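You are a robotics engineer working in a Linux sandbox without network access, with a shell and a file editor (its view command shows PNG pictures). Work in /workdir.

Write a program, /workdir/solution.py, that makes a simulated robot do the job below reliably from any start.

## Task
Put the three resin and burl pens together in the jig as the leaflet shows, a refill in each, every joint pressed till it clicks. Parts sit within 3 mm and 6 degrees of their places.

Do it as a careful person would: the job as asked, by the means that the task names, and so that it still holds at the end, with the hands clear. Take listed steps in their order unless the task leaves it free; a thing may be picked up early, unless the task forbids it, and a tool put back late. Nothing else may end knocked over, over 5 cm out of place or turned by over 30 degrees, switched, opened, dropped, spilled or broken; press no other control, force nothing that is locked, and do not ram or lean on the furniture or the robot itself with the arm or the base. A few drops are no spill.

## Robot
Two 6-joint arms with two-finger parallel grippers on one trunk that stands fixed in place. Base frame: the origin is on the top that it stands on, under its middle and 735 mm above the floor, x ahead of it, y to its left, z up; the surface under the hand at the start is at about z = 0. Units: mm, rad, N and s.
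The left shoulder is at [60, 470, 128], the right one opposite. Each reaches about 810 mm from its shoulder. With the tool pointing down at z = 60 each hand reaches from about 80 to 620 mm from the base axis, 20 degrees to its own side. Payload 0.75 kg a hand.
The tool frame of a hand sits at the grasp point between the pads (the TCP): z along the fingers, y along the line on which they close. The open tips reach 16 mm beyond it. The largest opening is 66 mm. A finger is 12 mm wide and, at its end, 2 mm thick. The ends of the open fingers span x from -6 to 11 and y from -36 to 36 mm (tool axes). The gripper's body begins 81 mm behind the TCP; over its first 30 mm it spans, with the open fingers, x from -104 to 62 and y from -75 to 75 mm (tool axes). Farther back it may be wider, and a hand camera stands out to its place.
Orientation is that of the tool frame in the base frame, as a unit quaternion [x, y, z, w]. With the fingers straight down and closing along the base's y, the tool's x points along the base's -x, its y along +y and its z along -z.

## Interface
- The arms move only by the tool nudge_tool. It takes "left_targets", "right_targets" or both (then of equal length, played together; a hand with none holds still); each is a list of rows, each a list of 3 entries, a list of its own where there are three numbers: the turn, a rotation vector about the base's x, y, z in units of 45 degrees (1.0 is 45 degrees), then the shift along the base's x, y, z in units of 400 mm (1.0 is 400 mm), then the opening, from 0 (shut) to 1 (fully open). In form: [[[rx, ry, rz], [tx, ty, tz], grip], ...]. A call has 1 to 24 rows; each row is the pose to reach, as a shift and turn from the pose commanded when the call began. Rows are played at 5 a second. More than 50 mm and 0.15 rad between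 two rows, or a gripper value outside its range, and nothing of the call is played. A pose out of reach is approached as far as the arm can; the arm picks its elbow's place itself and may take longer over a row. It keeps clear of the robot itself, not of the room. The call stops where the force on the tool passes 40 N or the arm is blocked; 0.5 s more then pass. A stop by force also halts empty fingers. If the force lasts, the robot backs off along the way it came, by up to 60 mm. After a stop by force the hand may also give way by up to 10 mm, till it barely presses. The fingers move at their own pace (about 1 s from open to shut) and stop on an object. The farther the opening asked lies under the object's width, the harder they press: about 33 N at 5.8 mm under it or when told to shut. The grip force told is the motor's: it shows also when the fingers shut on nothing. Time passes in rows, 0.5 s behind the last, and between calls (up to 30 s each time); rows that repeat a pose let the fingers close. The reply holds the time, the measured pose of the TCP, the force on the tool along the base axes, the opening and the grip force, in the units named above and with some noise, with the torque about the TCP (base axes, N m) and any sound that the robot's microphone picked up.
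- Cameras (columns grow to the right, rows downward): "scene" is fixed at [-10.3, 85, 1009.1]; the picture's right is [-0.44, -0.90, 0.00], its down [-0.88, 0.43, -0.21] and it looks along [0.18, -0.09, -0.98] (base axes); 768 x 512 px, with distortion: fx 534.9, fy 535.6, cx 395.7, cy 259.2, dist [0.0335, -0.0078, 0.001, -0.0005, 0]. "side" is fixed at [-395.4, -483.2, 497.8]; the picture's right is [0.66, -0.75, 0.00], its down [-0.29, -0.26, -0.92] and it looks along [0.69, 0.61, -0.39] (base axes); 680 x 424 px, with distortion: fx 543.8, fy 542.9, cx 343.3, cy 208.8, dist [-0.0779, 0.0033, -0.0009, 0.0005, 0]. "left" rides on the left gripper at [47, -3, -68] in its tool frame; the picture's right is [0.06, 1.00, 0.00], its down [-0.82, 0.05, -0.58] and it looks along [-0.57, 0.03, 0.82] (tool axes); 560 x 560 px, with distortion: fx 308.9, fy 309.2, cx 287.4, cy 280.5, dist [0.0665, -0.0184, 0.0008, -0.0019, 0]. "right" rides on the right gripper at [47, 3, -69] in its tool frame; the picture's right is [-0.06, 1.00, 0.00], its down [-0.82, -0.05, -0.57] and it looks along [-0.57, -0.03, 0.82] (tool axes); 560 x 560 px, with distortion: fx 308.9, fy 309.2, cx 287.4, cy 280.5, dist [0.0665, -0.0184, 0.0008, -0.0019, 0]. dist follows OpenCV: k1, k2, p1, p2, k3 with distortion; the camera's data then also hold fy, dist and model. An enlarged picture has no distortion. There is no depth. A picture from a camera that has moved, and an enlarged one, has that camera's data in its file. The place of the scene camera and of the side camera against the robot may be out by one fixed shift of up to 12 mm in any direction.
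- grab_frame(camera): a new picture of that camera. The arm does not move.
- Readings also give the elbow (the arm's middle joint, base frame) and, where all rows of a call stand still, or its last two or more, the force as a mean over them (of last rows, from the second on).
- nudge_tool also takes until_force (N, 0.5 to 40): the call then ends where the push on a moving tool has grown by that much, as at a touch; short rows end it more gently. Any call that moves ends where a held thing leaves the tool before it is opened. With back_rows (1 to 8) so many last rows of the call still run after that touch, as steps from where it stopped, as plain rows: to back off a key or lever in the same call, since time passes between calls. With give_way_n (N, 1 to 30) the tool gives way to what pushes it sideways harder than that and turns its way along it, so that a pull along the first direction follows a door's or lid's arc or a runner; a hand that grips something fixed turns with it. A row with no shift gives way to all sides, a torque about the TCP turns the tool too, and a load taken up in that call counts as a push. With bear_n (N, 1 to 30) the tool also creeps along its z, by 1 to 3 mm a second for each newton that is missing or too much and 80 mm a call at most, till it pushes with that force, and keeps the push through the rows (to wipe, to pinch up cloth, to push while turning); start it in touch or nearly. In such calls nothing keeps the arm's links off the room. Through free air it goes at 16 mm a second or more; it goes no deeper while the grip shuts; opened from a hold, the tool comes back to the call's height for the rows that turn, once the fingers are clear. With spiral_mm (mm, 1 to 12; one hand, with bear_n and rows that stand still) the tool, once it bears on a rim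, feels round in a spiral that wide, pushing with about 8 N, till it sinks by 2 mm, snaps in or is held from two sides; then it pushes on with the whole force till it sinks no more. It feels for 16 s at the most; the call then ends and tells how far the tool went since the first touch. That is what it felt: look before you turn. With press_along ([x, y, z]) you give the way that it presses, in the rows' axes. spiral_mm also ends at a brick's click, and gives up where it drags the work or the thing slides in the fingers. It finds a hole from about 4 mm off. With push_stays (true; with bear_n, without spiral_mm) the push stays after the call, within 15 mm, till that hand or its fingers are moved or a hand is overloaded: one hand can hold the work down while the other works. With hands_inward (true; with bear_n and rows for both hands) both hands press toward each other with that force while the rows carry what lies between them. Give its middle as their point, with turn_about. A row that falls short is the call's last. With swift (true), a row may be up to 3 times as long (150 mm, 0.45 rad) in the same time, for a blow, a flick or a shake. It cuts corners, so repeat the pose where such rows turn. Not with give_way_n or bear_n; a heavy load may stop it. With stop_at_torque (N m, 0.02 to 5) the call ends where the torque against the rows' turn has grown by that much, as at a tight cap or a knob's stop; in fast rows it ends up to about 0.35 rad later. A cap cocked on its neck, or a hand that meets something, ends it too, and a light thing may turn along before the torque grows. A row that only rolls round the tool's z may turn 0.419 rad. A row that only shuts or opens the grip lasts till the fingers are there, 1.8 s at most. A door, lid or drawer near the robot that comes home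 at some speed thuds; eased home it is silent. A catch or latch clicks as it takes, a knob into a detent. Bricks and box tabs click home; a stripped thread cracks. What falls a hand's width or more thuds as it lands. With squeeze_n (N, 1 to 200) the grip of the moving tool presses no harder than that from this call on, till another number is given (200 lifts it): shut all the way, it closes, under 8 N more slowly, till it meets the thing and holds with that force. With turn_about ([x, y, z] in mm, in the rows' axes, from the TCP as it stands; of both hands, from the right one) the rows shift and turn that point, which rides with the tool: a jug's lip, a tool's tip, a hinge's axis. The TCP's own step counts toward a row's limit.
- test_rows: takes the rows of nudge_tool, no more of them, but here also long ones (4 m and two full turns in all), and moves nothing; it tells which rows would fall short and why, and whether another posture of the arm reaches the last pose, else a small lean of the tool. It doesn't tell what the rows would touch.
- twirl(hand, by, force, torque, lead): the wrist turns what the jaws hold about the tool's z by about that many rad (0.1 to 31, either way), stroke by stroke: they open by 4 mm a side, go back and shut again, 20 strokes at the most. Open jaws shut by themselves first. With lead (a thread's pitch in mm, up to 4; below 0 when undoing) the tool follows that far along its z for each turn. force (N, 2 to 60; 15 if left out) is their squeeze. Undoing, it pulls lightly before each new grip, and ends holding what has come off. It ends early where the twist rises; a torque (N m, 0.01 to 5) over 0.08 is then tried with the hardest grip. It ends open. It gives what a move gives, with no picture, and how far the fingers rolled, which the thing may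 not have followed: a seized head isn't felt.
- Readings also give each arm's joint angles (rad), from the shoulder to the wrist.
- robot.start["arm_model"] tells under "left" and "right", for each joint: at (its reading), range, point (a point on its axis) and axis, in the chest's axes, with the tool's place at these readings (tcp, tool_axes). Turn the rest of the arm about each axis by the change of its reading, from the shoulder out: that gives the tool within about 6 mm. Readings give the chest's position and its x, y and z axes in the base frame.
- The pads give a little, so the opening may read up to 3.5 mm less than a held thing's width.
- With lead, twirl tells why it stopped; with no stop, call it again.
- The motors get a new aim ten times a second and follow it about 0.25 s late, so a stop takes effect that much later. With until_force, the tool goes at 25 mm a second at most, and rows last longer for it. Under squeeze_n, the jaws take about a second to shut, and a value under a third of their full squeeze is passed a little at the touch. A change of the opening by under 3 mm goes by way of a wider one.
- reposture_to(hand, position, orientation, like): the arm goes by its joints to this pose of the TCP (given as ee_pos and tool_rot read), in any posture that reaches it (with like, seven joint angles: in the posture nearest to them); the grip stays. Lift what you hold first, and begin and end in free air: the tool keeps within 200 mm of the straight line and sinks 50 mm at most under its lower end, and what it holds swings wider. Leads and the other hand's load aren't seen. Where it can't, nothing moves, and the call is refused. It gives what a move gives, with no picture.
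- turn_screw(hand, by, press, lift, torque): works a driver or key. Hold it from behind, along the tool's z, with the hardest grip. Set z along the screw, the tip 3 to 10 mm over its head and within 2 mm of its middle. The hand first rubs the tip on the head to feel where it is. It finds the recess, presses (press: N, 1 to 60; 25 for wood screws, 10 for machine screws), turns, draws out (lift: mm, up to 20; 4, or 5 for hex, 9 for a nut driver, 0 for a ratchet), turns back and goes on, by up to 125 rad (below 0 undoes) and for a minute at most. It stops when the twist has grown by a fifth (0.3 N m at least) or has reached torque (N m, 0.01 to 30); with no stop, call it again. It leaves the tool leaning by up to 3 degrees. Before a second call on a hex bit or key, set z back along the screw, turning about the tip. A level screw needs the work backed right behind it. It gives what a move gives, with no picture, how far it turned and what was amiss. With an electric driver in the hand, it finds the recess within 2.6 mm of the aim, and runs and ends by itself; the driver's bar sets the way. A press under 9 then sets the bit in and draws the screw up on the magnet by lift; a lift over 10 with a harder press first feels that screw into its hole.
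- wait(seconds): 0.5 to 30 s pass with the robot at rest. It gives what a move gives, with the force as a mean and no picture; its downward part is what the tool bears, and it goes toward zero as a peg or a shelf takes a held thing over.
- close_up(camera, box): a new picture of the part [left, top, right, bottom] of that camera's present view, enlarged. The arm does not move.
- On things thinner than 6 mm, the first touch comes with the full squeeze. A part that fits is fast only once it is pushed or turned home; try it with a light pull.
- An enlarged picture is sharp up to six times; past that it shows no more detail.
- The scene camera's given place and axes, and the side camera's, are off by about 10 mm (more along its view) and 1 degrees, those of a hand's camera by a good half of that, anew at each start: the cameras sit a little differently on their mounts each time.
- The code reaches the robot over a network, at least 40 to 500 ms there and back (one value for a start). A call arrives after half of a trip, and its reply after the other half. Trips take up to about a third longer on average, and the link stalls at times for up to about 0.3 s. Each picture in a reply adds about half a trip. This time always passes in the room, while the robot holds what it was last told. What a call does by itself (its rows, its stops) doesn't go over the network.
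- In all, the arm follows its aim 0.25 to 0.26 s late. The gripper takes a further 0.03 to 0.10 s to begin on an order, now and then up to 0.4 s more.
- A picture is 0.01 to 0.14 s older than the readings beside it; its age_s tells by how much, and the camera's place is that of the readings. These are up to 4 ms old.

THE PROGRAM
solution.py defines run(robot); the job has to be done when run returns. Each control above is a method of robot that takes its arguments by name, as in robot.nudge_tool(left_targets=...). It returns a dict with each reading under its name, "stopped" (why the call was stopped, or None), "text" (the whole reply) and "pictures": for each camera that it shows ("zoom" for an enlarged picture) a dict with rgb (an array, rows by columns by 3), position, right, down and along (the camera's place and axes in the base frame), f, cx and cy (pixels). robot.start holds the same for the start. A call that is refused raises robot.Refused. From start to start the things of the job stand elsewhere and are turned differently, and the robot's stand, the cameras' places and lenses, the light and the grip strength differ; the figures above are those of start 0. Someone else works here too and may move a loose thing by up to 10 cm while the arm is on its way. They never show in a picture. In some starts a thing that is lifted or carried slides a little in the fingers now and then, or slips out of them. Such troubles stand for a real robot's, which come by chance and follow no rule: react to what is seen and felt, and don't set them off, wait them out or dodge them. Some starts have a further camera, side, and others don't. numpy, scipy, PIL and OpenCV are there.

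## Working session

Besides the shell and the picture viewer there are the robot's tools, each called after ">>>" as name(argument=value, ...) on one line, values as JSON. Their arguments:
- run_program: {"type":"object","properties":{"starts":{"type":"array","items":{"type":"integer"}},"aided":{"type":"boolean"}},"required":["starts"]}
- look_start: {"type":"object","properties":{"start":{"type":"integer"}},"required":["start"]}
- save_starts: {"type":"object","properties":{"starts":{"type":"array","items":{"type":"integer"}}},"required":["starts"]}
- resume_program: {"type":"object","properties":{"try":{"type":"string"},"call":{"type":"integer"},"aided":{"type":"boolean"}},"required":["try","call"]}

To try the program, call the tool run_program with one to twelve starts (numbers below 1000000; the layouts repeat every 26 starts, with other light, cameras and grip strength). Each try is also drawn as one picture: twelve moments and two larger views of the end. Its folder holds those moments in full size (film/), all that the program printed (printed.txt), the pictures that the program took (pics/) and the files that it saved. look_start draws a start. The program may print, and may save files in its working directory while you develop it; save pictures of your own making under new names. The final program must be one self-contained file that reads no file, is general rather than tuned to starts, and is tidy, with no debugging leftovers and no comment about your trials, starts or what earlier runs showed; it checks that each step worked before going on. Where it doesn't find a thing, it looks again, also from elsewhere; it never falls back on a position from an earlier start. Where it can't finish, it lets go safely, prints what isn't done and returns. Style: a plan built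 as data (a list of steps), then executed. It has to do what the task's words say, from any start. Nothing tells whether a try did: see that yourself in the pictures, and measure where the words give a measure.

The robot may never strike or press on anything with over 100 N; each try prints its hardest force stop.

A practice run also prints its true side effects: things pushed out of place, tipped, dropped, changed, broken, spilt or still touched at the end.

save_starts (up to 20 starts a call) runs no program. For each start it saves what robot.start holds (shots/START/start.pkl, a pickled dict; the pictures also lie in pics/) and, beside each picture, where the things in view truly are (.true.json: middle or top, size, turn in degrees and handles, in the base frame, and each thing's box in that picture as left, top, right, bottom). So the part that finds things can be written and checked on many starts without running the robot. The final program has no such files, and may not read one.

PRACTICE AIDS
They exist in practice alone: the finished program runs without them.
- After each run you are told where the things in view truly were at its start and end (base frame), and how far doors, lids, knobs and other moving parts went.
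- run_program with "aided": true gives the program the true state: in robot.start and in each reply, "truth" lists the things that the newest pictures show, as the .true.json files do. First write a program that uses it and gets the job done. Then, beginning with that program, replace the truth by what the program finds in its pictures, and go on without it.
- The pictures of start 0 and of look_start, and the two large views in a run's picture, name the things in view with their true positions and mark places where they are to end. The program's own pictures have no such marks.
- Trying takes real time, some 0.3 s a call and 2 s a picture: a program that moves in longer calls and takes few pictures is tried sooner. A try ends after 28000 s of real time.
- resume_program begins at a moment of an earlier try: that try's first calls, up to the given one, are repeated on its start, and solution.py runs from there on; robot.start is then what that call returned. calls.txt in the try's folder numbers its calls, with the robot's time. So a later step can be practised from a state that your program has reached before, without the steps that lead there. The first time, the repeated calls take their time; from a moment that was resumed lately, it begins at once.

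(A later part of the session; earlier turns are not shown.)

```bash
cd /workdir && cat src/j_bench.py src/k_plan.py
```

```text
# ------------------------------------------------------------------------------------ the bench

PENS = {"teal": "gold", "red": "silver", "purple": "black"}   # resin and metal, as in the leaflet
NO_LOAD = np.zeros((0, 3))
# Lines of sight in the tool's axes: between open fingers, before their tips, and past a load.
BETWEEN, BEFORE, ASIDE = (-0.5, 0.0, 1.0), (-0.24, 0.0, 1.0), (-0.16, 0.3, 1.0)


class Bench:
    """What is known of the things on the bench, and the looking that keeps it true."""

    def __init__(self, robot):
        self.robot = robot
        self.arms = [Arm(robot, side) for side in ("left", "right")]
        self.parked = []
        self.jig = pose()
        self.leaflet = None
        self.stations = {}      # the y of each pen's hole in the jig
        self.parts = [Part(kind, colour) for kind in (LONG, SHORT) for colour in PENS]
        self.held = None        # the part in a hand
        self.holder = None      # that hand's arm
        self.hold = None        # the part's pose in the tool's frame

    def placed(self, but=()):
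        return [part for part in self.parts
                if part.pose is not None and part is not self.held and part not in but]

    def part(self, kind, pen):
        colour = pen if kind.resin or kind is REFILL else PENS[pen]
        return next(part for part in self.parts if part.kind is kind and part.colour == colour)

    def upright(self, kind, pen):
        """Where a part belongs, with its pen standing straight."""
        return self.jig @ pose((HOLE_X, self.stations[pen], kind.seat))

    def pen(self, pen):
        """The parts that are in a pen so far, from the lowest on."""
        return [part for part in (self.part(kind, pen) for kind in (NIB, LONG, BAND, REFILL, SHORT, CAP))
                if part.fitted]

    # Moving about

    def obstacles(self, but=()):
        blocks = [block((-900, -1500, -50), (900, 1500, 0))]
        blocks += [block(low, high) for low, high, _ in (BOARD, *RACKS)]
        blocks += [block(low, high, self.jig) for low, high, _ in JIG]
        blocks += [column(pose((x, y, 0)), radius, top) for x, y, radius, top in PEGS + POSTS]
        for part in self.placed(but):
            blocks.append(column(part.pose, part.kind.shape.radius, part.kind.shape.length))
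            if part.kind.shape.clip:
                blocks.append(block(*part.kind.shape.clip[:2], part.pose))
        for side in (1, -1):
            edge = max([CLUTTER_FROM] + [side * part.middle[1] + 25 for part in self.placed()])
            blocks.append(block((-130, side * (edge + 200) - 200, 0), (400, side * (edge + 200) + 200, CLUTTER_TOP)))
        if self.leaflet is None:
            blocks.append(block((0, -400, -150), (305, 400, 0), leaflet_pose(160, 0, 0)))
        else:
            blocks.append(block((0, -210, -150), (305, 210, 0), self.leaflet))
        stand = self.arms[0].calibration.origin()
        blocks += [column(stand, 56, 90), column(stand, 24, 700)]
        for arm in self.arms:
            foot = arm.calibration.origin() @ pose((*arm.linkage.shoulder[:2], 0))
            blocks += [column(foot, 105, 22), column(foot, 68, 150)]
        return Obstacles(blocks)

    def load(self, arm):
        if arm is not self.holder:
            return NO_LOAD
        shape = self.held.kind.shape
        return carry(self.hold, np.vstack([shape.surface()[::3], *(shape.clip or ())[:2]]))

    def travel(self, arm, tool):
        """Take an arm to a pose, with the other one out of the way."""
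        for other in self.arms:
            if other is not arm:
                self.park(other)
        goal = arm.angles(tool)
        if goal is None:
            raise Trouble(f"out of the {arm.side} arm's reach")
        self.parked = [other for other in self.parked if other is not arm]
        arm.follow(route(arm, goal, self.obstacles(), self.load(arm)))

    def park(self, arm):
        if arm not in self.parked:
            goal = PARKED * (1 if arm.side == "left" else -1, 1, 1, 1, 1, 1)
            arm.follow(route(arm, goal, self.obstacles(), self.load(arm)))
            self.parked.append(arm)

    def vantage(self, point, distance, heading, arms, sight=BETWEEN, tilt=0):
        """An arm and a pose from which its camera sees a point, about along a heading."""
        obstacles, options = self.obstacles(), []
        for arm in arms:
            for swing in (0, 15, -15, 30, -30, 50, -50, 75, -75):
                for more in (0, 12, -12, 24, -24, 36):
                    for side in (1, -1):
                        tool = hand_pose((0, 0, 0), heading + swing, tilt + more)
                        seen = arm.calibration.mount()[:3, 3] + distance * unit(np.multiply(sight, (1, side, 1)))
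                        tool = shifted(tool, point - carry(tool, seen))
                        q = arm.angles(tool)
                        if q is not None and arm.linkage.slack(q) > 0.1:
                            options.append((abs(swing) + 1.5 * abs(more) + 10 * (arm in self.parked), arm, tool, q))
        for _, arm, tool, q in sorted(options, key=lambda option: option[0]):
            if obstacles.gaps(arm, q, arm.opening, self.load(arm)).min() > 15:
                return arm, tool
        raise Trouble("no place to look from")

    def view(self, point, distance, heading, arms, **options):
        """Go and look at a point.  Returns the arm and its picture."""
        arm, tool = self.vantage(np.asarray(point, float), distance, heading, arms, **options)
        self.travel(arm, tool)
        return arm, arm.look()

    # Looking

    def screen(self, picture, point, but=()):
        """Hide in the picture the known parts that are nearer to its camera than a point."""
        eye = picture.pose[:3, 3]
        surfaces = [part.surface() for part in self.placed(but)]
        if self.held and self.held not in but:
            surfaces.append(carry(self.holder.tool @ self.hold, self.held.kind.shape.surface()))
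        for surface in surfaces:
            if (np.linalg.norm(surface.mean(0) - eye) < np.linalg.norm(point - eye)
                    and carry(inverse(picture.pose), surface)[:, 2].min() > 20):
                picture.hide(picture.project(surface), picture.focal[0] / 300)

    def find_bench(self):
        """Tell the arms roughly where the board is: by a fixed camera, else by their own."""
        def pictures():
            yield from (Picture(self.robot.start["pictures"][name]) for name in ("scene", "side")
                        if name in self.robot.start["pictures"])
            for arm in self.arms:
                arm.line(shifted(arm.tool, (-130, 0, 90)), 20)
            yield Picture(self.robot.grab_frame(camera="scene")["pictures"]["scene"])
            yield from (arm.picture() for arm in self.arms)

        for picture in pictures():
            board = find_board(picture)
            if board is not None:
                for arm in self.arms:
                    arm.calibration.base = inverse(board)
                return
        raise Trouble("the board is not in sight")

    def find_jig(self, picture, wander=2.0):
        """Measure the jig again, if the picture shows it; the pens go with it."""
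        yaws = np.arange(-3, 3.1) * 5 if wander > 10 else [0]
        match = locate(picture, jig_outline, self.jig, spread((0.15, 0.15, wander / 2), (wander, wander, 0.5)),
                       [rolled(self.jig, yaw) for yaw in yaws], worth=50)
        note("fit", picture, "jig", match.pose, match, np.degrees(match.pose[1, 0]).round(1))  # DEV
        if match.share < 0.45 or match.found < (60 if wander > 10 else 25):
            return False
        change = level(match.pose) @ inverse(self.jig)
        self.jig = level(match.pose)
        for part in self.parts:
            if part.fitted:
                part.pose = change @ part.pose
        return True

    def measure(self, part, picture, wander):
        """Measure a resting part again.  Tells whether it is still about where it was."""
        kind, floor = part.kind, -99.0
        if part.fitted:
            trust = spread((1.2 * wander, 1.2 * wander, 4 if kind is CAP else 0.1), (0.8, 0.8, 0.4 * wander),
                           (0, 0, HOLE_FLOOR - kind.seat))
            if kind is REFILL:
                trust = spread((0.2, 0.2, 0.1), (0.4, 0.4, 3))
            floor = floor if kind.resin else kind.shoulder or kind.entry
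        elif part.racked and kind is REFILL:
            trust = spread((1.5, 1.5, 0.1), (0.4, 0.4, 0.3), (0, 0, kind.rack[3] / 2))
            floor = kind.rack[3]
        elif part.racked:
            trust = spread((1.5, 1.5, 4 if kind is CAP else 0.1), (wander, wander, 0.5))
            floor = kind.rack[3]
        else:
            trust = rest_trust(kind, part.lying, wander)
        self.screen(picture, part.middle, [part] + [other for other in self.parts if other.fitted and
                                                    np.linalg.norm((other.middle - part.middle)[:2]) < 20])
        match = locate(picture, lambda eye: kind.shape.outline(eye, floor), part.pose, trust)
        note("fit", picture, str(part), match.pose, match, "moved", carry(match.pose, (0, 0, kind.shape.length)) - carry(part.pose, (0, 0, kind.shape.length)))  # DEV
        if match.share < 0.4 or match.found < 15 or (kind is REFILL and not is_blue(picture, match.pose)):
            return False
        part.pose = match.pose
        return True

    def confirm(self, part, picture, wander):
        """Measure a part that is to be taken; it counts as missing if it is not there."""
        if not self.measure(part, picture, wander) or (part.kind.resin and resin_overlap(
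                picture, resin_mask(picture, part.colour), part.kind, part.pose) < 0.15):
            part.last, part.pose = part.middle, None
            raise Trouble("it is not where it was")

    def measure_hold(self, picture, slip):
        """Measure how the held part sits in the fingers, if it may have slid by so many millimetres."""
        kind, tool = self.held.kind, self.holder.tool
        axes = frame_along((0, 0, 0), UP, np.cross(self.hold[1, :3], UP))[:3, :3]
        trust = spread((0.7, 2 * slip, 3 * slip if kind is CAP else 0.1), (0.6 * slip, 0.4, slip),
                       carry(inverse(self.hold), PINCH), axes)
        match = locate(picture, kind.shape.outline, tool @ self.hold, trust)
        change = step_between(self.hold, inverse(tool) @ match.pose)  # DEV
        note("fit", picture, "held " + str(self.held), match.pose, match, "change", np.degrees(change[:3]), change[3:])  # DEV
        if match.share < 0.4 or match.found < 15:
            return False
        self.hold = inverse(tool) @ match.pose
        return True

    def survey(self):
        """Find the jig, the leaflet and every part, and tell their colours."""
        self.find_bench()
        slots = {(kind, y): pose((kind.rack[0], kind.rack[1] * y, kind.rack[2]))
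                 for kind in (NIB, BAND, CAP, REFILL) for y in RACK_Y}
        racked = {slot: Part(slot[0], "", frame, racked=True) for slot, frame in slots.items()}
        self.parts += racked.values()
        colours = {key: [] for key in (*slots, *STATION_Y)}
        leaflets = []

        def study(picture):
            leaflets.append(find_leaflet(picture))
            best = max(leaflets, key=lambda match: match.found * match.share)
            if best.share > 0.5 and best.found > 70:
                self.leaflet = best.pose
            jig_shows = self.find_jig(picture, 2.0 if any(colours[y] for y in STATION_Y) else 15.0)
            ring = 3 * turn(UP * math.pi / 4)[:, 0] * [(1, 1, 0), (1, -1, 0), (-1, 1, 0), (-1, -1, 0)]
            for key, found in colours.items():
                if key in slots:
                    found.append(colour_of(picture, carry(slots[key], key[0].shape.surface(
                        key[0].pinches[0] - 3, key[0].pinches[0] + 1) * (0.6, 0.6, 1))))
                elif jig_shows:
                    found.append(colour_of(picture, carry(self.jig, ring + (DOT_X, key, JIG_TOP))))
                found[:] = [colour for colour in found if colour is not None]
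            return self.leaflet is not None and all(colours.values())

        self.sweep([part for part in self.parts if part.pose is None], (0, -400, 0), study)
        if not all(colours.values()):
            raise Trouble("the jig or a rack is not in sight")
        colour = {key: np.median(found, axis=0) for key, found in colours.items()}
        note("colours", {(key if key in STATION_Y else (key[0].name, key[1])): c.round() for key, c in colour.items()})  # DEV
        self.stations = dict(zip(PENS, max(permutations(STATION_Y), key=lambda order: sum(
            min(0.1, tint(colour[y], resin)) for y, resin in zip(order, PENS)))))
        for kind in (NIB, BAND, CAP):
            gold = min(RACK_Y, key=lambda y: chroma(colour[kind, y])[1] - np.log(colour[kind, y].mean()) / 4)
            black, silver = sorted(set(RACK_Y) - {gold}, key=lambda y: colour[kind, y].mean())
            for y, metal in ((gold, "gold"), (silver, "silver"), (black, "black")):
                racked[kind, y].colour = metal
        for y, resin in zip(RACK_Y, PENS):
            racked[REFILL, y].colour = resin

    def sweep(self, missing, near, study=lambda picture: True):
        """Look over the work area, beginning near a point, until the missing parts are found."""
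        doubt = {part: 0.0 for part in missing}
        rounds = [([(-10, y, 18) for y in (-330, -110, 110, 330)], 0),
                  ([(x, y, 18) for x in (-130, 90) for y in (-300, -100, 100, 300)], None),
                  ([(x, y, 18) for x in (-100, 100) for y in (-380, -200, 0, 200, 380)], 0)]
        for points, heading in rounds:
            for point in sorted(points, key=lambda point: np.linalg.norm(np.subtract(point, near))):
                try:
                    arm, picture = self.view(point, 330 if heading == 0 else 260,
                                             -70 * np.sign(point[1]) if heading is None else heading, self.arms)
                except Trouble as trouble:
                    note("no view", point, trouble)  # DEV
                    continue
                if arm.calibrated:
                    studied = study(picture)
                    self.spot(arm, picture, doubt)
                    if studied and min(doubt.values(), default=1) > (0.72 if points is rounds[0][0] else 0.55):
                        return
        for part, score in doubt.items():
            if score < 0.45:
                part.pose = None

    def spot(self, arm, picture, scores):
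        """Look closely at whatever in the picture may be one of the parts that are sought."""
        for colour in {part.colour for part in scores}:
            sought = [part for part in scores if part.colour == colour]
            known = [part for part in self.placed() if scores.get(part, 1) > 0.72]
            for pixel in self.candidates(picture, sought[0], known):
                if all(scores[part] > 0.72 for part in sought):
                    break
                point = picture.on_level(pixel, 30)[0]
                zoom = arm.close_up(point + 48 * np.vstack([np.eye(3), -np.eye(3)]))
                self.screen(zoom, point, [part for part in self.parts if part not in known])
                kinds = (LONG, SHORT) if sought[0].kind.resin else {part.kind for part in sought}
                score, frame, kind = max(((*recognise(zoom, zoom.project(point), kind, colour), kind)
                                          for kind in kinds), key=lambda scored: scored[0])
                note("spot", colour, kind.name, round(score, 2), point, frame if frame is None else (Part(kind, colour, frame).middle, round(lean(frame))))  # DEV
                if frame is not None: zoom.entry["fits"].append((f"{colour} {kind.name}", frame)); zoom.entry["score"] = score  # DEV
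                for part in sought:
                    if part.kind is kind and score > max(scores[part], 0.35):
                        scores[part], part.pose = score, frame

    def candidates(self, picture, part, known):
        """Pixels where something has a part's colour and is none of the known things."""
        mask = resin_mask(picture, part.colour)
        for other in known:
            if other.colour == part.colour and other.kind.resin:
                mask &= 1 - picture.patch(picture.project(other.surface()), 3)
        for y in STATION_Y:
            dot = np.array([(DOT_X + dx, y + dy, JIG_TOP) for dx in (-6, 6) for dy in (-6, 6)])
            mask &= 1 - picture.patch(picture.project(carry(self.jig, dot)), 2)
        pixels = []
        for pixel in blobs(mask, 25):
            point = picture.on_level(pixel, 30)[0]
            printed = self.leaflet is not None and (carry(inverse(self.leaflet), point) * (1, 1, 1))[2] < 4 \
                and abs(carry(inverse(self.leaflet), point)[1]) < 205
            if (np.all((point[:2] > WORK_AREA[0]) & (point[:2] < WORK_AREA[1])) and not printed
                    and np.linalg.norm(point - picture.pose[:3, 3]) < 520):
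                pixels.append(pixel)
        return pixels[:4]


# ------------------------------------------------------------------------------------ choosing grips

HOVER = 28.0     # how far the tool stands back for its last look at a part
RELEASE = 12.0   # how much wider than a part the fingers open to let it go


@dataclass
class Grip:
    cost: float
    arm: Arm
    hold: np.ndarray   # the part's pose in the tool's frame
    roll: float        # about the part's axis, as it rests
    opening: float


def hold_at(pinch, tilt):
    """A part held at a height, the tool tilted against its axis with the camera toward its lower end."""
    return pose(PINCH) @ inverse(hand_pose(UP * pinch, 0, tilt))


def finger_reach(hold):
    """The lowest height of a held part to which the fingertips reach."""
    return carry(inverse(hold), [(x, 0, TIP_Z) for x in TIP_X])[:, 2].min()


def tool_for(frame, hold, roll):
    return rolled(frame, roll) @ inverse(hold)


def rise(part):
    """How far a part is lifted straight up before it travels."""
    return 14 + (0 if not part.racked else 26 if part.kind is CAP else part.kind.rack[3])


def strain(arm, tools, opening, obstacles):
    """How awkward these poses are for an arm; infinite where it can't take them or would touch."""
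    costs = []
    for tool in tools:
        q = arm.angles(tool)
        if q is None or arm.linkage.slack(q) < 0.04:
            return math.inf
        gaps = obstacles.gaps(arm, q, opening)
        if gaps.min() < 0.3:
            return math.inf
        costs.append(5 * max(0, 0.3 - arm.linkage.slack(q)) + 4 * max(0, 0.85 - q[2])
                     + (np.maximum(1 - gaps / 9, 0) ** 2 + 2 * np.maximum(1 - gaps / 3, 0) ** 2).sum())
    return max(costs)


def best_grip(arm, part, hold, obstacles):
    """The easiest way to take a resting part in a given hold."""
    if part.lying:
        rolls = [180 if hold[2, 0] > 0 else 0]
    else:
        rolls = [0] if part.kind is CAP else range(-180, 180, 15)
    best = Grip(math.inf, arm, hold, 0, 0)
    for roll in rolls:
        tool = tool_for(part.pose, hold, roll)
        tools = [tool, advanced(tool, -HOVER), shifted(tool, UP * rise(part))]
        for room, cost in ((13, 0), (7, 0.8)):
            opening = 2 * part.kind.shape.radius + room
            cost += max(strain(arm, tools, opening, obstacles),
                        strain(arm, tools[:1], opening - room, obstacles)) + 0.15 * abs(arm.linkage.angles(
                inverse(arm.calibration.origin()) @ tool)[5] if arm.angles(tool) is not None else 0)
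            if cost < best.cost:
                best = Grip(cost, arm, hold, roll, opening)
    return best


def best_roll(arm, kind, seat, hold, obstacles):
    """(cost, roll) of the easiest way to put a held part into its seat."""
    options = []
    for roll in [0] if kind is CAP else range(-180, 180, 10):
        tool = tool_for(seat, hold, roll)
        tools = [tool, shifted(tool, UP * (kind.entry + 12)), advanced(tool, -HOVER)]
        outward = unit((tool[:3, 3] - carry(arm.calibration.origin(), arm.linkage.shoulder)) * (1, 1, 0))
        askew = 0.8 * (tool[:3, 1] @ outward) ** 2 + 0.3 * max(0, tool[:3, 0] @ outward)
        options.append((strain(arm, tools, 2 * kind.shape.radius + RELEASE, obstacles) + askew, roll))
    return min(options)


class Planner:
    """Chooses the arm and the hold by which a part gets into its pen."""

    def __init__(self, bench, part, pen):
        self.bench, self.part, self.kind = bench, part, part.kind
        self.seat = bench.upright(part.kind, pen)
        self.round_part = bench.obstacles(but=[part])
        self.round_seat = bench.obstacles(but=[part, *bench.pen(pen)])
        self.seat_costs = {}

    def direct(self, part):
        """The best grip by which the part, resting so, can go straight into its seat, or None."""
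        best = Grip(math.inf, None, None, 0, 0)
        for (rank, pinch), tilt, twist, arm in product(
                enumerate(self.kind.pinches), (52, 60, 68, 75) if part.lying else (0, 12, 24, 36, 48, 60),
                (0, -13, 13, -26, 26) if self.kind is CAP else (0,), self.bench.arms):
            cost = 0.4 * rank + tilt / 25 + abs(twist) / 60 + 0.1 * (arm in self.bench.parked)
            if cost >= best.cost or pinch * math.sin(math.radians(tilt)) > 42:
                continue
            pinch += max(0, self.kind.shoulder + 2.7 - finger_reach(hold_at(pinch, tilt)))
            hold, key = rolled(hold_at(pinch, tilt), -twist), (pinch, tilt, twist, arm.side)
            if key not in self.seat_costs:
                self.seat_costs[key] = best_roll(arm, self.kind, self.seat, hold, self.round_seat)[0]
            cost += self.seat_costs[key]
            if cost < best.cost:
                grip = best_grip(arm, part, hold, self.round_part)
                grip.cost += cost
                grip.what = (pinch, tilt, twist)  # DEV
                best = min(best, grip, key=lambda option: option.cost)
        return best if best.cost < math.inf else None

    def relay(self):
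        """A grip, and the tool's pose for putting the part down where it can be taken better."""
        part, shape = self.part, self.kind.shape
        tilts = [side * tilt for side in (1, -1) for tilt in (90, 105, 75, 120, 60)] if part.lying else (0, 24, 48)
        grips = [best_grip(arm, part, hold_at(pinch, tilt), self.round_part)
                 for pinch, tilt, arm in product(self.kind.pinches, tilts, self.bench.arms)]
        options = [(grip.cost + rest.cost, grip, rest) for grip in sorted(grips, key=lambda grip: grip.cost)[:4]
                   if grip.cost < math.inf for rest in self.rests(grip.arm, grip.hold, part.lying)]
        return min(options, key=lambda option: option[0])[1:] if options else (None, None)

    def rests(self, arm, hold, lying):
        """Free places where a part in this hold can be put down, and taken again for its seat."""
        shape = self.kind.shape
        for x, y in product((-160, 75, 105), range(-300, 301, 60)):
            ground = grounds((x, y, 0))[0]
            frames = ([lying_pose(shape, (x, y, ground + shape.radius), heading) for heading in range(0, 360, 30)]
                      if lying else [pose((x, y, ground))])
            for frame in frames:
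                resting = Part(self.kind, self.part.colour, frame)
                if np.sort(self.round_part.distances(resting.surface()).min(1))[2] < 22:
                    continue
                put = best_grip(arm, resting, hold, self.round_part)
                again = self.direct(resting) if put.cost < 3 else None
                if again:
                    yield Rest(put.cost + again.cost, frame, put.roll)


@dataclass
class Rest:
    cost: float
    frame: np.ndarray
    roll: float
```

```bash
cd /workdir && cat src/l_work.py src/m_run.py tools/dev.py
```

```text
# ------------------------------------------------------------------------------------ the work

PRESSES = (3, 6, 9, 12, 14, 16, 18, 20, 23, 26, 29)   # N
# Where a mouth is felt for: along the camera's view, in which it judges worst, and across it.
PROBES = ((0, 0), (0, 0), (0.7, 0), (-0.7, 0), (0, 0), (0, 0.7), (0, -0.7), (1.5, 0), (-1.5, 0), (0, 0))


class Handler:
    """Takes parts up and puts them down."""

    def __init__(self, bench):
        self.bench = bench

    def fetch(self, part, pen):
        """Get a part into a hand, in a hold that suits its seat."""
        planner = Planner(self.bench, part, pen)
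        grip = planner.direct(part)
        if grip is None:
            grip, rest = planner.relay()
            if grip is None:
                raise Trouble("no way to take it")
            self.take(part, grip)
            self.put_down(part, rest)
            grip = Planner(self.bench, part, pen).direct(part)
            if grip is None:
                raise Trouble("no way to take it")
        self.take(part, grip)

    def take(self, part, grip):
        bench, arm = self.bench, grip.arm
        note("take", str(part), arm.side, getattr(grip, "what", None), "roll", grip.roll, "cost", round(grip.cost, 2))  # DEV

        def tool():
            return tool_for(part.pose, grip.hold, grip.roll)

        arm.grip(grip.opening)
        _, picture = bench.view(part.middle, 190, heading_of(tool()), [arm], sight=BEFORE, tilt=10)
        bench.confirm(part, picture, 3)
        bench.travel(arm, advanced(tool(), -HOVER))
        bench.confirm(part, arm.close_up(part.surface()), 1.5)
        self.grasp(part, grip)
        arm.line(shifted(arm.tool, part.pose[:3, 2] * rise(part) if part.racked else UP * rise(part)), 2.5, free=False)
        part.racked = False

    def grasp(self, part, grip):
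        """From just before a part, reach round it and shut the fingers."""
        bench, arm = self.bench, grip.arm
        tool = tool_for(part.pose, grip.hold, grip.roll)
        arm.line(advanced(tool, -3), 3)
        arm.line(tool, 1)
        arm.settle(tool, aside=0.9)
        hold = inverse(arm.tool) @ rolled(part.pose, grip.roll)
        pinch = carry(inverse(hold), PINCH)[2]
        arm.grip(0)
        note("width", arm.width, "hold error", step_between(grip.hold, hold)[3:])  # DEV
        if not -4.5 < arm.width - 2 * part.kind.shape.radius_at(pinch) < 2 or arm.width < 2:
            arm.grip(grip.opening)
            arm.line(advanced(arm.tool, -HOVER))
            raise Trouble("the grip missed")
        bench.held, bench.holder = part, arm
        bench.hold = shifted(hold, (0, -carry(hold, UP * pinch)[1], 0))

    def let_go(self):
        """Open the fingers round the held part, which stays where it is, and draw the hand back."""
        bench = self.bench
        arm, part = bench.holder, bench.held
        part.pose = arm.tool @ bench.hold
        arm.grip(2 * part.kind.shape.radius + RELEASE)
        bench.held = bench.holder = None
        arm.line(advanced(arm.tool, -HOVER), 3)
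        arm.command = None

    def put_down(self, part, rest):
        bench, arm = self.bench, self.bench.holder
        bench.view(rest.frame[:3, 3], 190, heading_of(tool_for(rest.frame, bench.hold, rest.roll)), [arm], sight=ASIDE)
        bench.measure_hold(arm.close_up(carry(arm.tool @ bench.hold, part.kind.shape.surface())), 3)
        tool = tool_for(rest.frame, bench.hold, rest.roll)
        bench.travel(arm, shifted(tool, UP * 20))
        arm.line(shifted(tool, UP * 3), 2)
        arm.inch(arm.lift_step(tool[2, 3] - 1.5 - arm.tool[2, 3]))
        self.let_go()
        part.pose = rest.frame


class Fitter(Handler):
    """Puts the part that a hand holds into its seat."""

    def __init__(self, bench, pen):
        super().__init__(bench)
        self.pen, self.arm, self.part, self.kind = pen, bench.holder, bench.held, bench.held.kind
        self.base = next((part for part in bench.pen(pen)[::-1] if part.kind is not REFILL), None)
        self.roll = 0

    @property
    def upright(self):
        return self.bench.upright(self.kind, self.pen)

    @property
    def seat(self):
        """Where the part belongs in its pen, as that leans now."""
        frame = advanced(self.base.pose, self.kind.seat - self.base.kind.seat) if self.base else self.upright
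        return frame_along(frame[:3, 3], frame[:3, 2], self.bench.jig[:3, 0])

    @property
    def end(self):
        """The part's lower end, in the tool's frame."""
        return self.bench.hold[:3, 3]

    def tool(self, seat, height):
        return tool_for(advanced(seat, height), self.bench.hold, self.roll)

    def offset(self, seat):
        """Where the part's lower end is, as seen from a seat."""
        return carry(inverse(seat), carry(self.arm.tool, self.end))

    def points(self, high=999.0):
        return carry(self.arm.tool @ self.bench.hold, self.kind.shape.surface(high=high))

    def fit(self):
        self.approach()
        for mouth in sorted({self.kind.entry, self.kind.tight} - {0}, reverse=True):
            for probe in PROBES:
                self.aim(mouth, probe)
                if self.press() if mouth == self.kind.tight else self.enter():
                    break
                self.raise_to(mouth + 5)
            else:
                raise Trouble("it does not go in")
        self.part.fitted = True
        if self.kind is REFILL:
            self.let_sink()
        else:
            self.straighten()

    def raise_to(self, height):
        for _ in range(3):
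            if self.offset(self.seat)[2] < height - 2:
                self.arm.inch(self.arm.lift_step(height + 1 - self.offset(self.seat)[2]))

    def choose_roll(self):
        obstacles = self.bench.obstacles(but=self.bench.pen(self.pen))
        cost, self.roll = best_roll(self.arm, self.kind, self.seat, self.bench.hold, obstacles)
        note("put", "roll", self.roll, "cost", round(cost, 2))  # DEV
        return cost < math.inf

    def approach(self):
        """Look at the jig, the pen and the held part, and go over the seat."""
        bench, arm = self.bench, self.arm
        self.choose_roll()
        _, picture = bench.view(carry(self.seat, UP * self.kind.entry), 230 if self.kind is REFILL else 190,
                                heading_of(self.tool(self.seat, 0)), [arm], sight=ASIDE, tilt=12)
        if not bench.measure_hold(arm.close_up(self.points()), 2.5):
            raise Trouble("it sits badly in the fingers")
        bench.screen(picture, bench.jig[:3, 3])
        if not bench.find_jig(picture) and not self.base:
            raise Trouble("the jig is not where it was")
        if self.base and not bench.measure(self.base, arm.close_up(self.base.surface()), 1.5):
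            raise Trouble("its pen is not as it was")
        if not self.choose_roll():
            raise Trouble("it sits badly in the fingers")
        tilt = 180 - lean(bench.hold)
        bench.travel(arm, self.tool(self.seat, self.kind.entry + np.interp(tilt, (10, 45), (24, 12))))

    def look(self, wander):
        """Measure the held part and the pen under it in one picture."""
        bench = self.bench
        mouth = self.base.surface() if self.base else carry(self.seat, UP * self.kind.entry) + 12 * np.eye(3)
        picture = self.arm.close_up(np.vstack([self.points(45), mouth]))
        if not bench.measure_hold(picture, wander):
            raise Trouble("it slid in the fingers")
        if self.base and not any(bench.measure(self.base, picture, wider * wander) for wider in (1, 3)):
            raise Trouble("its pen is not as it was")

    def aim(self, mouth, probe):
        """Bring the part's lower end to where the shoulder's swing will take it into a mouth of the pen."""
        def tool(height):
            swing = arm.slopes(arm.q, self.end)[:, 1]
            return shifted(self.tool(self.seat, mouth), aside + height * swing / swing[2])

        arm, kind = self.arm, self.kind
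        aside = turn(UP * math.radians(heading_of(arm.tool))) @ (probe[0] - 0.7 * (kind is REFILL), probe[1], 0)
        if kind is CAP and mouth == kind.entry:
            aside = aside - 1.5 * self.seat[:3, 0]   # so that the clip passes the barrel's top
        leeway = 0.6 if mouth == kind.tight or kind is REFILL else 1.2
        for tries in range(5):
            self.look(0.5 if tries else 1.0)
            height = self.offset(self.seat)[2] - mouth
            miss = np.linalg.norm(carry(arm.tool, self.end) - carry(tool(height), self.end))
            askew = lean(inverse(self.upright) @ arm.tool @ self.bench.hold) > 1.3 + 0.4 * tries
            note("aim", round(miss, 1), round(height, 1), "askew" * askew)  # DEV
            if miss < leeway + 0.12 * tries and 1 < height < 6.5 and not askew:
                break
            if height > 11 or askew:
                upright = self.tool(self.upright, mouth)
                arm.line(shifted(upright, carry(tool(8), self.end) - carry(upright, self.end)), 2)
            arm.settle(tool(4), self.end, 1.0 if height > 11 else leeway, 2.2)

    def sink(self, mouth, depth):
        """Lower the part into a mouth in steps too short to push hard.  Returns how deep it got."""
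        def deep():
            return mouth - self.offset(self.seat)[2]

        stalls = 0
        while deep() < depth and stalls < (3 if deep() > 2 else 2 if deep() < -1 else 1):
            before = max(deep(), 0)
            self.arm.inch(self.arm.lift_step(deep() - min(before + 7, depth + 4) - 2 * stalls))
            note("dip", self.offset(self.seat) - UP * mouth)  # DEV
            stalls = stalls + 1 if deep() < before + 1.5 else 0
        return deep()

    def enter(self):
        """Lower the part where it goes without force.  Tells whether it went in."""
        arm, kind = self.arm, self.kind
        depth = 20 if kind is REFILL else 6
        if self.sink(kind.entry, depth) < 0.7 * depth:
            return False
        if kind is NIB:
            arm.line(self.tool(self.upright, 2), 2, free=False)
            arm.settle(self.tool(self.upright, 2), self.end, 1.0, 1.8)
            arm.inch(arm.lift_step(-1 - self.offset(self.seat)[2]))
        return True

    def press(self):
        """Push the part along the pen with more and more force.  Tells whether it clicked."""
        arm, kind, extra = self.arm, self.kind, np.zeros(6)
        aimed, above = arm.tool, self.offset(self.seat)[2]
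        wanted = sum(part.kind.tight > 0 for part in self.bench.parts if part.fitted) + 1

        def clicked():
            return sum(arm.clicks for arm in self.bench.arms) >= wanted

        def bear(force):
            height = self.offset(self.seat)[2]
            if height > kind.tight - 3:
                goal, axis = shifted(aimed, self.seat[:3, 2] * (height - above)), self.seat[:3, 2]
            else:
                goal, axis = self.tool(self.upright, height), UP
            miss = arm.bear(goal, self.end, -force * axis, extra)
            note("bear", force, self.offset(self.upright), np.degrees((arm.tool @ self.bench.hold)[:2, 2]), miss * 1e3, arm.width)  # DEV
            extra[:] = extra + 0.3 * miss if force > 5 else 0

        if self.sink(kind.tight, 0.1) < -2.5:
            return False
        for force in PRESSES:
            height = self.offset(self.seat)[2]
            if height < -7 or (force > 9 and height > kind.tight - 2):
                break
            bear(force)
            if clicked():
                for eased in (force + 2, force, 3, 0):
                    bear(eased)
                if clicked():
                    return True
        extra[:] = 0
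        bear(0)
        return clicked()

    def let_sink(self):
        """Let the refill slide down the pen, and see that it gets to the bottom."""
        bench, arm, part = self.bench, self.arm, self.part
        self.let_go()
        bench.view(carry(self.seat, UP * 90), 190, heading_of(arm.tool), [arm], sight=BEFORE, tilt=36)
        picture = arm.close_up(np.vstack([self.base.surface(), part.surface()]))
        bench.measure(self.base, picture, 1.5)
        for height in range(0, 70, 5):
            part.pose = advanced(self.seat, height)
            if is_blue(picture, part.pose) and bench.measure(part, picture, 1.5):
                break
        else:
            raise Trouble("it is not in its pen")
        note("refill at", carry(inverse(self.seat), part.pose[:3, 3]))  # DEV
        if carry(inverse(self.seat), part.pose[:3, 3])[2] > 3:
            raise Trouble("it has not sunk")

    def straighten(self):
        """Let go with the pen upright; take it again as long as it leans."""
        bench, arm, part = self.bench, self.arm, self.part
        top = UP * self.kind.shape.length
        grip = Grip(0, arm, bench.hold, self.roll, 2 * self.kind.shape.radius + RELEASE)
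        for attempt in range(4):
            if attempt:
                self.grasp(part, grip)
            arm.settle(self.tool(self.upright, self.offset(self.upright)[2]), aside=0.7 if self.kind is CAP else 1.2, upward=2.5)
            self.let_go()
            part.pose = self.upright
            if not bench.measure(part, arm.close_up(part.surface()), 1.5):
                raise Trouble("it is not in its seat")
            off = carry(inverse(self.upright), carry(part.pose, top)) - top
            note("stands", off)  # DEV
            if np.linalg.norm(off[:2]) < (1.4 if self.kind is CAP else 2.5):
                break


# ------------------------------------------------------------------------------------ the plan

PLAN = [(kind, pen) for kind in (NIB, LONG, BAND, REFILL, SHORT, CAP) for pen in PENS]


def work(bench):
    for kind, pen in PLAN:
        part = bench.part(kind, pen)
        for _ in range(4):
            if part.fitted:
                break
            note("checkpoint", bench, str(part))  # DEV
            try:
                if bench.held is None:
                    if part.pose is None:
                        bench.sweep([part], part.last)
                    Handler(bench).fetch(part, pen)
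                    note("checkpoint", bench, str(part) + " held")  # DEV
                Fitter(bench, pen).fit()
            except Trouble as trouble:
                print("TROUBLE", part, trouble)
                note("checkpoint", bench, "trouble")  # DEV
                note("scene", bench.robot.grab_frame(camera="scene")["time"], CALLS[0])  # DEV
                if part.pose is not None or not kind.resin:
                    return
        if not part.fitted:
            return
    for arm in bench.arms:
        bench.park(arm)
    print("All three pens are done.")


def run(robot):
    if "STATE" in globals():  # DEV
        return work(thaw(STATE, robot, {}))  # DEV
    bench = Bench(robot)
    bench.survey()
    work(bench)



# ---- development hooks
import pickle, time
np.set_printoptions(suppress=True, linewidth=250, precision=1)
LOG = []
CALLS = [0]
def extra(r): return [x for x in r['text'].split('\n') if not x.startswith(('time','left_','right_','chest','left joints','right joints'))]
def note(kind, *a):
    if kind == 'play':
        arm, r, batch = a
        LOG.append(dict(kind='move', hand=arm.side, call=CALLS[0], cmd=batch[-1], q=arm.q, text=r['text'], width=arm.width, tool=arm.tool))
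        if extra(r) or r['stopped']: print('   ! call', CALLS[0], extra(r), r['stopped'])
    elif kind == 'picture':
        arm, p, box = a
        p.entry = dict(kind='pic', hand=arm.side, call=CALLS[0], q=arm.q, pose=p.pose, told=p.told, tool=arm.tool, width=arm.width, box=box, mount=arm.calibration.mount(), fits=[], balance=arm.balance); LOG.append(p.entry)
    elif kind == 'look':
        arm, p, m, e = a
        p.entry.update(balance=arm.balance, pose=p.pose, tool=arm.tool, mount=arm.calibration.mount())
        print(f'   look {CALLS[0]} {arm.side} {m.found}/{m.expected}', np.round(np.degrees(e[:3]), 1), np.round(e[3:], 1))
    elif kind == 'fit':
        p, name, T, m = a[:4]
        if hasattr(p, 'entry'): p.entry['fits'].append((name, T))
        print(f'   fit {CALLS[0]} {name} {m.found}/{m.expected}', T[:3, 3], 'axis', np.degrees(T[:2, 2]), *a[4:])
    elif kind == 'learn':
        LOG.append(dict(kind='learn', hand=a[0].side, call=CALLS[0], q=a[0].q, direction=a[1], trailed=a[2], moved=a[3], predicted=a[4], start=a[5]))
    elif kind == 'settle':
        print('   settle', CALLS[0], a[0])
    elif kind == 'checkpoint':
        checkpoint(*a)
    else:
        print('  ', kind, *a)
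def freeze(o, seen):
    if isinstance(o, Counted): return ('@robot',)
    if isinstance(o, Kind): return ('@kind', o.name)
    if type(o).__name__ in globals() and isinstance(globals()[type(o).__name__], type) and hasattr(o, '__dict__') and not isinstance(o, np.ndarray):
        if id(o) in seen: return ('@ref', id(o))
        seen.add(id(o))
        return ('@obj', type(o).__name__, id(o), {k: freeze(v, seen) for k, v in o.__dict__.items() if not (isinstance(o, Picture) and k in ('rgb', 'smooth', 'hidden', 'entry', 'edge_maps'))})
    if isinstance(o, dict): return {k: freeze(v, seen) for k, v in o.items()}
    if isinstance(o, list): return [freeze(v, seen) for v in o]
    if isinstance(o, tuple): return ('@tuple', [freeze(v, seen) for v in o])
    return o
def thaw(o, robot, made):
    if isinstance(o, tuple):
        if o[0] == '@robot': return robot
        if o[0] == '@kind': return next(k for k in (NIB, LONG, BAND, REFILL, SHORT, CAP) if k.name == o[1])
        if o[0] == '@ref': return made[o[1]]
        if o[0] == '@tuple': return tuple(thaw(v, robot, made) for v in o[1])
        x = made[o[2]] = object.__new__(globals()[o[1]]); x.__dict__.update({k: thaw(v, robot, made) for k, v in o[3].items()}); return x
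    if isinstance(o, dict): return {k: thaw(v, robot, made) for k, v in o.items()}
    if isinstance(o, list): return [thaw(v, robot, made) for v in o]
    return o
def checkpoint(bench, tag=''):
    pickle.dump(freeze(bench, set()), open(f'state_{CALLS[0]:04d}.pkl', 'wb')); print('== checkpoint', CALLS[0], tag, 'cpu', round(time.process_time()))
class Counted:
    def __init__(s, robot): s.robot = robot; s.start = robot.start; s.Refused = robot.Refused
    def __getattr__(s, name):
        def call(**kw):
            CALLS[0] += 1
            return getattr(s.robot, name)(**kw)
        return call
_run = run
def run(robot):
    import sys, traceback, io
    out, sys.stdout = sys.stdout, open('out.txt', 'w')
    try: _run(Counted(robot))
    except Exception: traceback.print_exc(file=sys.stdout)
    finally:
        sys.stdout.close(); sys.stdout = out; pickle.dump(LOG, open('log.pkl', 'wb'))
        lines = open('out.txt').read().splitlines()
        print('\n'.join([l for l in lines if not l.startswith((' ', '=='))][-12:]))
```

```bash
cd /workdir && cat tools/ovm.py tools/ov.py tools/lib.py tools/show.sh tools/tail.sh; for s in 1 8; do echo "#### $s"; sh tools/tail.sh 040 $s 42; done
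```

```text
"""ovm.py [-s -c] run:call ... : montage across runs"""
import sys,subprocess,cv2,numpy as np
a=sys.argv[1:]; size=400; cols=4
while a[0][0]=='-':
    o=a.pop(0)
    if o[1]=='s': size=int(o[2:])
    else: cols=int(o[2:])
ims=[]
for x in a:
    r,c=x.split(':'); r=r.replace('/','_start')
    sys.argv=['ov',r,f'-s{size}',c]; exec(open('/workdir/tools/ov.py').read().replace("+sys.argv[1]+'*'","+sys.argv[1]+('' if 'start' in sys.argv[1] else '*')"),g:={})
    im=cv2.imread('/workdir/view/m.png'); cv2.putText(im,r[-7:],(60,18),0,.6,(0,255,255),2); ims.append(im)
while len(ims)%cols: ims.append(ims[0]*0)
cv2.imwrite('/workdir/view/m.png',np.vstack([np.hstack(ims[i:i+cols]) for i in range(0,len(ims),cols)]))
"""ov.py run call [call...] : montage of logged pictures with their fits (raw: prefix r)"""
import sys; sys.path.insert(0,'/workdir/tools')
from lib import *
run=[os.path.basename(r) for r in glob.glob('/workdir/runs/'+sys.argv[1]+'*')][0]
args=sys.argv[2:]; size=480; cols=3
while args[0].startswith('-'):
    a=args.pop(0)
    if a.startswith('-s'): size=int(a[2:])
    if a.startswith('-c'): cols=int(a[2:])
want=[(a.startswith('r'),int(a.lstrip('r'))) for a in args]
pics={e['call']:(p,e) for p,e in runpics(run,{c for _,c in want})}
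ims=[]
for raw,c in want:
    if c not in pics: print('no',c,sorted(pics)); continue
    p,e=pics[c]; im=p.rgb[...,::-1].copy()
    if not raw:
        if e['box'] is None:
            o=board_outline(p.pose[:3,3]); px=p.project(o.points); dots(im,px[p.shows(px)],(0,200,0))
        for name,T in e['fits']:
            if name=='jig':
                o=jig_outline(inverse(inverse(p.pose)@T)[:3,3]); dots(im,p.project(carry(T,o.points)),(255,0,0))
            else:
                k=next((k for k in (NIB,LONG,BAND,REFILL,SHORT,CAP) if name.endswith(k.name)),None)
                if k: draw(p,k.shape,T,im)
    im=cv2.resize(im,(size,size*im.shape[0]//im.shape[1]),interpolation=cv2.INTER_AREA); cv2.putText(im,str(c),(4,18),0,.6,(0,255,255),2); ims.append(im)
h=max(i.shape[0] for i in ims); ims=[np.pad(i,((0,h-i.shape[0]),(0,0),(0,0))) for i in ims]
cols=min(cols,len(ims))
while len(ims)%cols: ims.append(ims[0]*0)
cv2.imwrite('/workdir/view/m.png',np.vstack([np.hstack(ims[i:i+cols]) for i in range(0,len(ims),cols)]))
import glob,json,pickle,sys,os,cv2,numpy as np
sys.path.insert(0,'/workdir/tools'); from mont import mont
np.set_printoptions(precision=2,suppress=True,linewidth=200)
exec(compile(''.join(open(f).read() for f in sorted(glob.glob('/workdir/src/*.py'))),'/workdir/view/all.py','exec'))
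open('/workdir/view/all.py','w').write(''.join(open(f).read() for f in sorted(glob.glob('/workdir/src/*.py'))))
NOTES=[]
def note(*a): NOTES.append(a)
def loadpic(f,balance=1.0):
    d=json.load(open(f.replace('.png','.json'))); d['rgb']=cv2.imread(f)[...,::-1].copy(); return Picture(d,balance)
def truth(s):
    return json.load(open(f'/workdir/shots/{s}/pics/000_scene.true.json'))['things']
def dyof(s): return [t for t in truth(s) if t['name']=='gold nib'][0]['centre'][1]-160
def dots(im,px,col=(0,0,255),r=1):
    for u in np.reshape(px,(-1,2)):
        if np.all(np.abs(u)<5000): cv2.circle(im,tuple(np.round(u*16).astype(int).tolist()),int(r*16),col,-1,cv2.LINE_AA,4)
    return im
def runpics(run,calls=None):
    """[(Picture with true pose, log entry)] for the hand pictures of a run."""
    log=pickle.load(open(f'/workdir/runs/{run}/log.pkl','rb')); ents=[e for e in log if e['kind']=='pic']; out=[]
    files=[f for f in sorted(glob.glob(f'/workdir/runs/{run}/pics/*.json'),key=lambda f:int(os.path.basename(f).split('_')[0])) if 'true' not in f and not os.path.basename(f).startswith('000')]
    for e in ents:
        while files:
            f=files.pop(0); d=json.load(open(f))
            if np.linalg.norm(np.array(d['position'])-e['told'][:3,3])<.02 and ('zoom' in f)==(e['box'] is not None):
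                if calls is not None and e['call'] not in calls: break
                p=loadpic(f[:-5]+'.png',e.get('balance',1.0)); p.pose=e['pose']; p.file=f[:-5]+'.png'; hide_fingers(p,e['mount'],e['width']); out.append((p,e)); break
    return out
_st=pickle.load(open('/workdir/shots/0/start.pkl','rb')); LINK={h:Linkage(_st['arm_model'][h],_st['chest position']) for h in('left','right')}
def flat(p,P,axis=(0,0,1),z=(-5,60),w=14,s=12):
    a=unit(np.array(axis,float)); P=np.array(P,float); u=unit(np.cross(a,p.pose[:3,3]-P))
    zz,xx=np.meshgrid(np.arange(z[1],z[0],-1/s),np.arange(-w,w,1/s),indexing='ij')
    im=p.sample(p.project(P+zz[...,None]*a+xx[...,None]*u),p.rgb)[...,::-1].copy(); o=im.copy()
    for x in range(-w,w+1,2): cv2.line(o,(int((x+w)*s),0),(int((x+w)*s),im.shape[0]),(255,255,255) if x%10 else (0,0,255),1)
    for k in range(int(z[0]),int(z[1])+1):
        if k%2==0: cv2.line(o,(0,int((z[1]-k)*s)),(im.shape[1],int((z[1]-k)*s)),(255,255,255) if k%10 else (0,0,255),1)
    im=cv2.addWeighted(im,.75,o,.25,0)
    for k in range(int(z[0]),int(z[1])+1):
        if k%10==0: cv2.putText(im,str(k),(0,int((z[1]-k)*s)),0,.45,(0,0,255),1)
    return im
def side_by_side(ims,f='/workdir/view/m.png'):
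    h=max(i.shape[0] for i in ims); cv2.imwrite(f,np.hstack([np.pad(i,((0,h-i.shape[0]),(0,4),(0,0))) for i in ims]))
def stack(*items):
    prof=[]
    for i,(sh,z0) in enumerate(items):
        lo=0 if i==0 else max(0,cut-z0); nxt=items[i+1] if i+1<len(items) else None
        zs=np.unique(np.r_[sh.profile[:,0]+z0]); prof.append((sh,z0)); cut=0
    zs=np.unique(np.concatenate([np.r_[sh.profile[:,0]+z0,z0-.01,z0+sh.length+.01] for sh,z0 in items])); zs=zs[(zs>=0)&(zs<=max(z0+sh.length for sh,z0 in items))]
    return Shape(np.c_[zs,np.max([sh.radius_at(zs-z0) for sh,z0 in items],0)],(0,items[-1][0].bores[1]))
def draw(p,shape,T,im=None,col=(0,0,255)):
    im=p.rgb[...,::-1].copy() if im is None else im
    o=shape.outline(inverse(inverse(p.pose)@T)[:3,3]); return dots(im,p.project(carry(T,o.points)),col)
#!/bin/bash
# show.sh RUNPREFIX : condensed log
grep -v "  look" /workdir/runs/$1*/out.txt -h | cut -c1-${W:-150} | awk '/settle/{n++; next} {if(n) printf "   (%d settles)\n", n; n=0; print}'
#!/bin/bash
# tail.sh RUN START N : the last N condensed lines before the first trouble
grep -v "  look" /workdir/runs/$1_start$2/out.txt | awk '/settle/{n++; next} {if(n) printf "   (%d settles)\n", n; n=0; print} /^TROUBLE/{exit}' | tail -${3:-20} | cut -c1-${W:-135}
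#### 1
   bear 0 [ 0.7 -0.1 -1.3] [-0.1 -0. ] [ 1.2 -0.3  1.4  1.  -0.   0. ] 14.6
   (1 settles)
   fit 344 black band 148/173 [-19.  -62.4 111.5] axis [-0.2 -0.5] moved [-0.  -1.1 -0.5]
   stands [-0.  -1.1 -0.5]
== checkpoint 344 teal refill cpu 29
   take teal refill right (70, 0, 0) roll 30 cost 0.01
   fit 348 teal refill 68/85 [  73.3 -159.7   22. ] axis [-1.6 -1.6] moved [-2.3 -2.4 -0.1]
   fit 350 teal refill 43/85 [  73.3 -159.7   22. ] axis [-1.4 -1.4] moved [0.2 0.2 0.1]
   (1 settles)
   width 4.0 hold error [ 0.4 -0.5 -0.4]
== checkpoint 354 teal refill held cpu 30
   put roll 60 cost 0.0
   fit 357 held teal refill 36/77 [ 40.1  30.1 200.3] axis [ -6.  -10.4] change [ 0.  -0.1 -0. ] [-0.2  0.   0.5]
   fit 357 jig 66/77 [ 0.   0.3 -0. ] axis [0. 0.] 0.0
   fit 358 gold band 164/179 [-18.9  62.2 111.3] axis [ 0.2 -0.2] moved [ 0.1  0.4 -0. ]
   put roll 60 cost 0.0
   fit 360 held teal refill 21/29 [-23.1  55.3 168.7] axis [3.1 4.6] change [ 0.   5.9 -0. ] [-7.6  0.  -0.7]
   fit 360 gold band 124/153 [-19.   62.1 111.3] axis [ 0.1 -0.1] moved [-0.2  0.   0. ]
   aim 4.9 23.4 askew
   (4 settles)
   fit 365 held teal refill 18/29 [-21.   58.1 150.7] axis [1.3 3. ] change [-0.2  2.9  0. ] [-3.9 -0.3 -0.2]
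   fit 365 gold band 140/157 [-18.8  61.7 111.3] axis [ 0.1 -0.2] moved [ 0.2 -0.4  0. ]
   aim 3.2 5.3 askew
   (14 settles)
   fit 380 held teal refill 16/29 [-21.1  58.2 149.4] axis [2.  2.8] change [ 0.3  2.9 -0. ] [-3.9  0.4 -0.2]
   fit 380 gold band 144/159 [-19.   61.8 111.3] axis [ 0.1 -0.2] moved [-0.2  0.  -0. ]
   aim 3.2 4.1 askew
   (15 settles)
   fit 396 held teal refill 21/33 [-21.4  57.5 150.7] axis [1.5 2.6] change [-0.5  2.8  0. ] [-3.8 -0.7 -0.2]
   fit 396 gold band 142/156 [-18.9  61.8 111.3] axis [ 0.1 -0.2] moved [ 0.1  0.  -0. ]
   aim 3.9 5.4 askew
   (13 settles)
   fit 410 held teal refill 20/33 [-21.2  57.8 148.8] axis [1.4 2.6] change [-0.2  2.6  0. ] [-3.5 -0.4 -0.2]
   fit 410 gold band 139/155 [-18.9  61.8 111.3] axis [ 0.1 -0.2] moved [-0.  -0.1 -0. ]
   aim 3.6 3.5 askew
   (2 settles)
   dip [-0.2 -0.8 -5.5]
   dip [  0.3  -0.6 -11.5]
   dip [  0.4  -0.1 -17.6]
   dip [  0.2  -0.6 -23.8]
   fit 422 gold band 129/169 [-18.7  62.  111.1] axis [ 0.2 -0.1] moved [ 0.3  0.3 -0.1]
TROUBLE teal refill it is not in its pen
#### 8
   bear 0 [ 1.2  0.  -1.3] [-0.1 -0.1] [ 3.  -0.5  2.3 -0.7  0.4  1.7] 14.6
   (1 settles)
   fit 322 black band 152/171 [-19.3 -61.7 111.5] axis [-0.2 -0.2] moved [-0.5  0.1 -0.5]
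   stands [-0.5  0.1 -0.5]
== checkpoint 322 teal refill cpu 27
   take teal refill right (70, 0, 0) roll 30 cost 0.02
   fit 326 teal refill 67/85 [  73.3 -159.6   21.9] axis [-1.6 -1.7] moved [-2.4 -2.5 -0.1]
   fit 328 teal refill 34/85 [  73.2 -159.7   22.1] axis [-1.5 -1.6] moved [-0.   0.   0.2]
   (1 settles)
   width 4.0 hold error [0.5 0.5 0.2]
== checkpoint 332 teal refill held cpu 28
   put roll 60 cost 0.0
   fit 335 held teal refill 54/79 [ 34.7  23.6 216.2] axis [ -5.6 -10.3] change [0.1 0.4 0. ] [-2.2  0.2  0.4]
   fit 335 jig 65/76 [0.  0.1 0.1] axis [0. 0.] 0.0
   fit 336 gold band 165/178 [-18.8  62.5 111.4] axis [ 0.1 -0.3] moved [0.4 0.3 0.1]
   put roll 60 cost 0.0
   fit 338 held teal refill 17/26 [-23.   55.5 169.5] axis [3.4 3.8] change [ 1.   5.2 -0. ] [-6.7  1.5 -0.6]
   fit 338 gold band 126/155 [-18.9  62.5 111.4] axis [ 0.1 -0.2] moved [-0.2  0.1 -0. ]
   aim 4.7 24.1 askew
   (2 settles)
   fit 341 held teal refill 19/28 [-21.1  59.1 149.6] axis [1.3 1.9] change [0.1 1.9 0. ] [-2.5  0.2 -0. ]
   fit 341 gold band 136/160 [-19.1  62.4 111.4] axis [ 0.  -0.3] moved [-0.2 -0.2  0. ]
   aim 2.7 4.2 askew
   (3 settles)
   fit 345 held teal refill 21/29 [-21.2  58.6 151.4] axis [1.5 2.5] change [-0.1  2.8  0. ] [-3.6 -0.1 -0.1]
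   fit 345 gold band 138/160 [-18.8  62.5 111.4] axis [ 0.1 -0.3] moved [0.4 0.1 0. ]
   aim 3.4 6.0 askew
   (5 settles)
   fit 351 held teal refill 18/29 [-21.3  58.2 151.1] axis [1.6 2.7] change [0.  3.1 0. ] [-4.   0.  -0.1]
   fit 351 gold band 139/159 [-18.8  62.4 111.4] axis [ 0.1 -0.3] moved [ 0.  -0.1 -0. ]
   aim 3.7 5.8 askew
   (10 settles)
   fit 362 held teal refill 20/33 [-21.1  58.2 150.3] axis [1.8 3. ] change [-0.1  3.2  0. ] [-4.3 -0.1 -0.1]
   fit 362 gold band 134/157 [-18.6  62.3 111.4] axis [-0.  -0.3] moved [ 0.2 -0.   0. ]
   aim 3.8 4.9 askew
   (6 settles)
   dip [-0.2 -0.1 -6.8]
   dip [  0.5   0.8 -12.1]
   dip [  0.7   0.1 -16.6]
   dip [ -0.8   0.1 -22. ]
   fit 378 gold band 127/170 [-20.2  59.7 111.2] axis [-1.1 -2. ] moved [-2.3 -3.6 -0.2]
TROUBLE teal refill it is not in its pen
```

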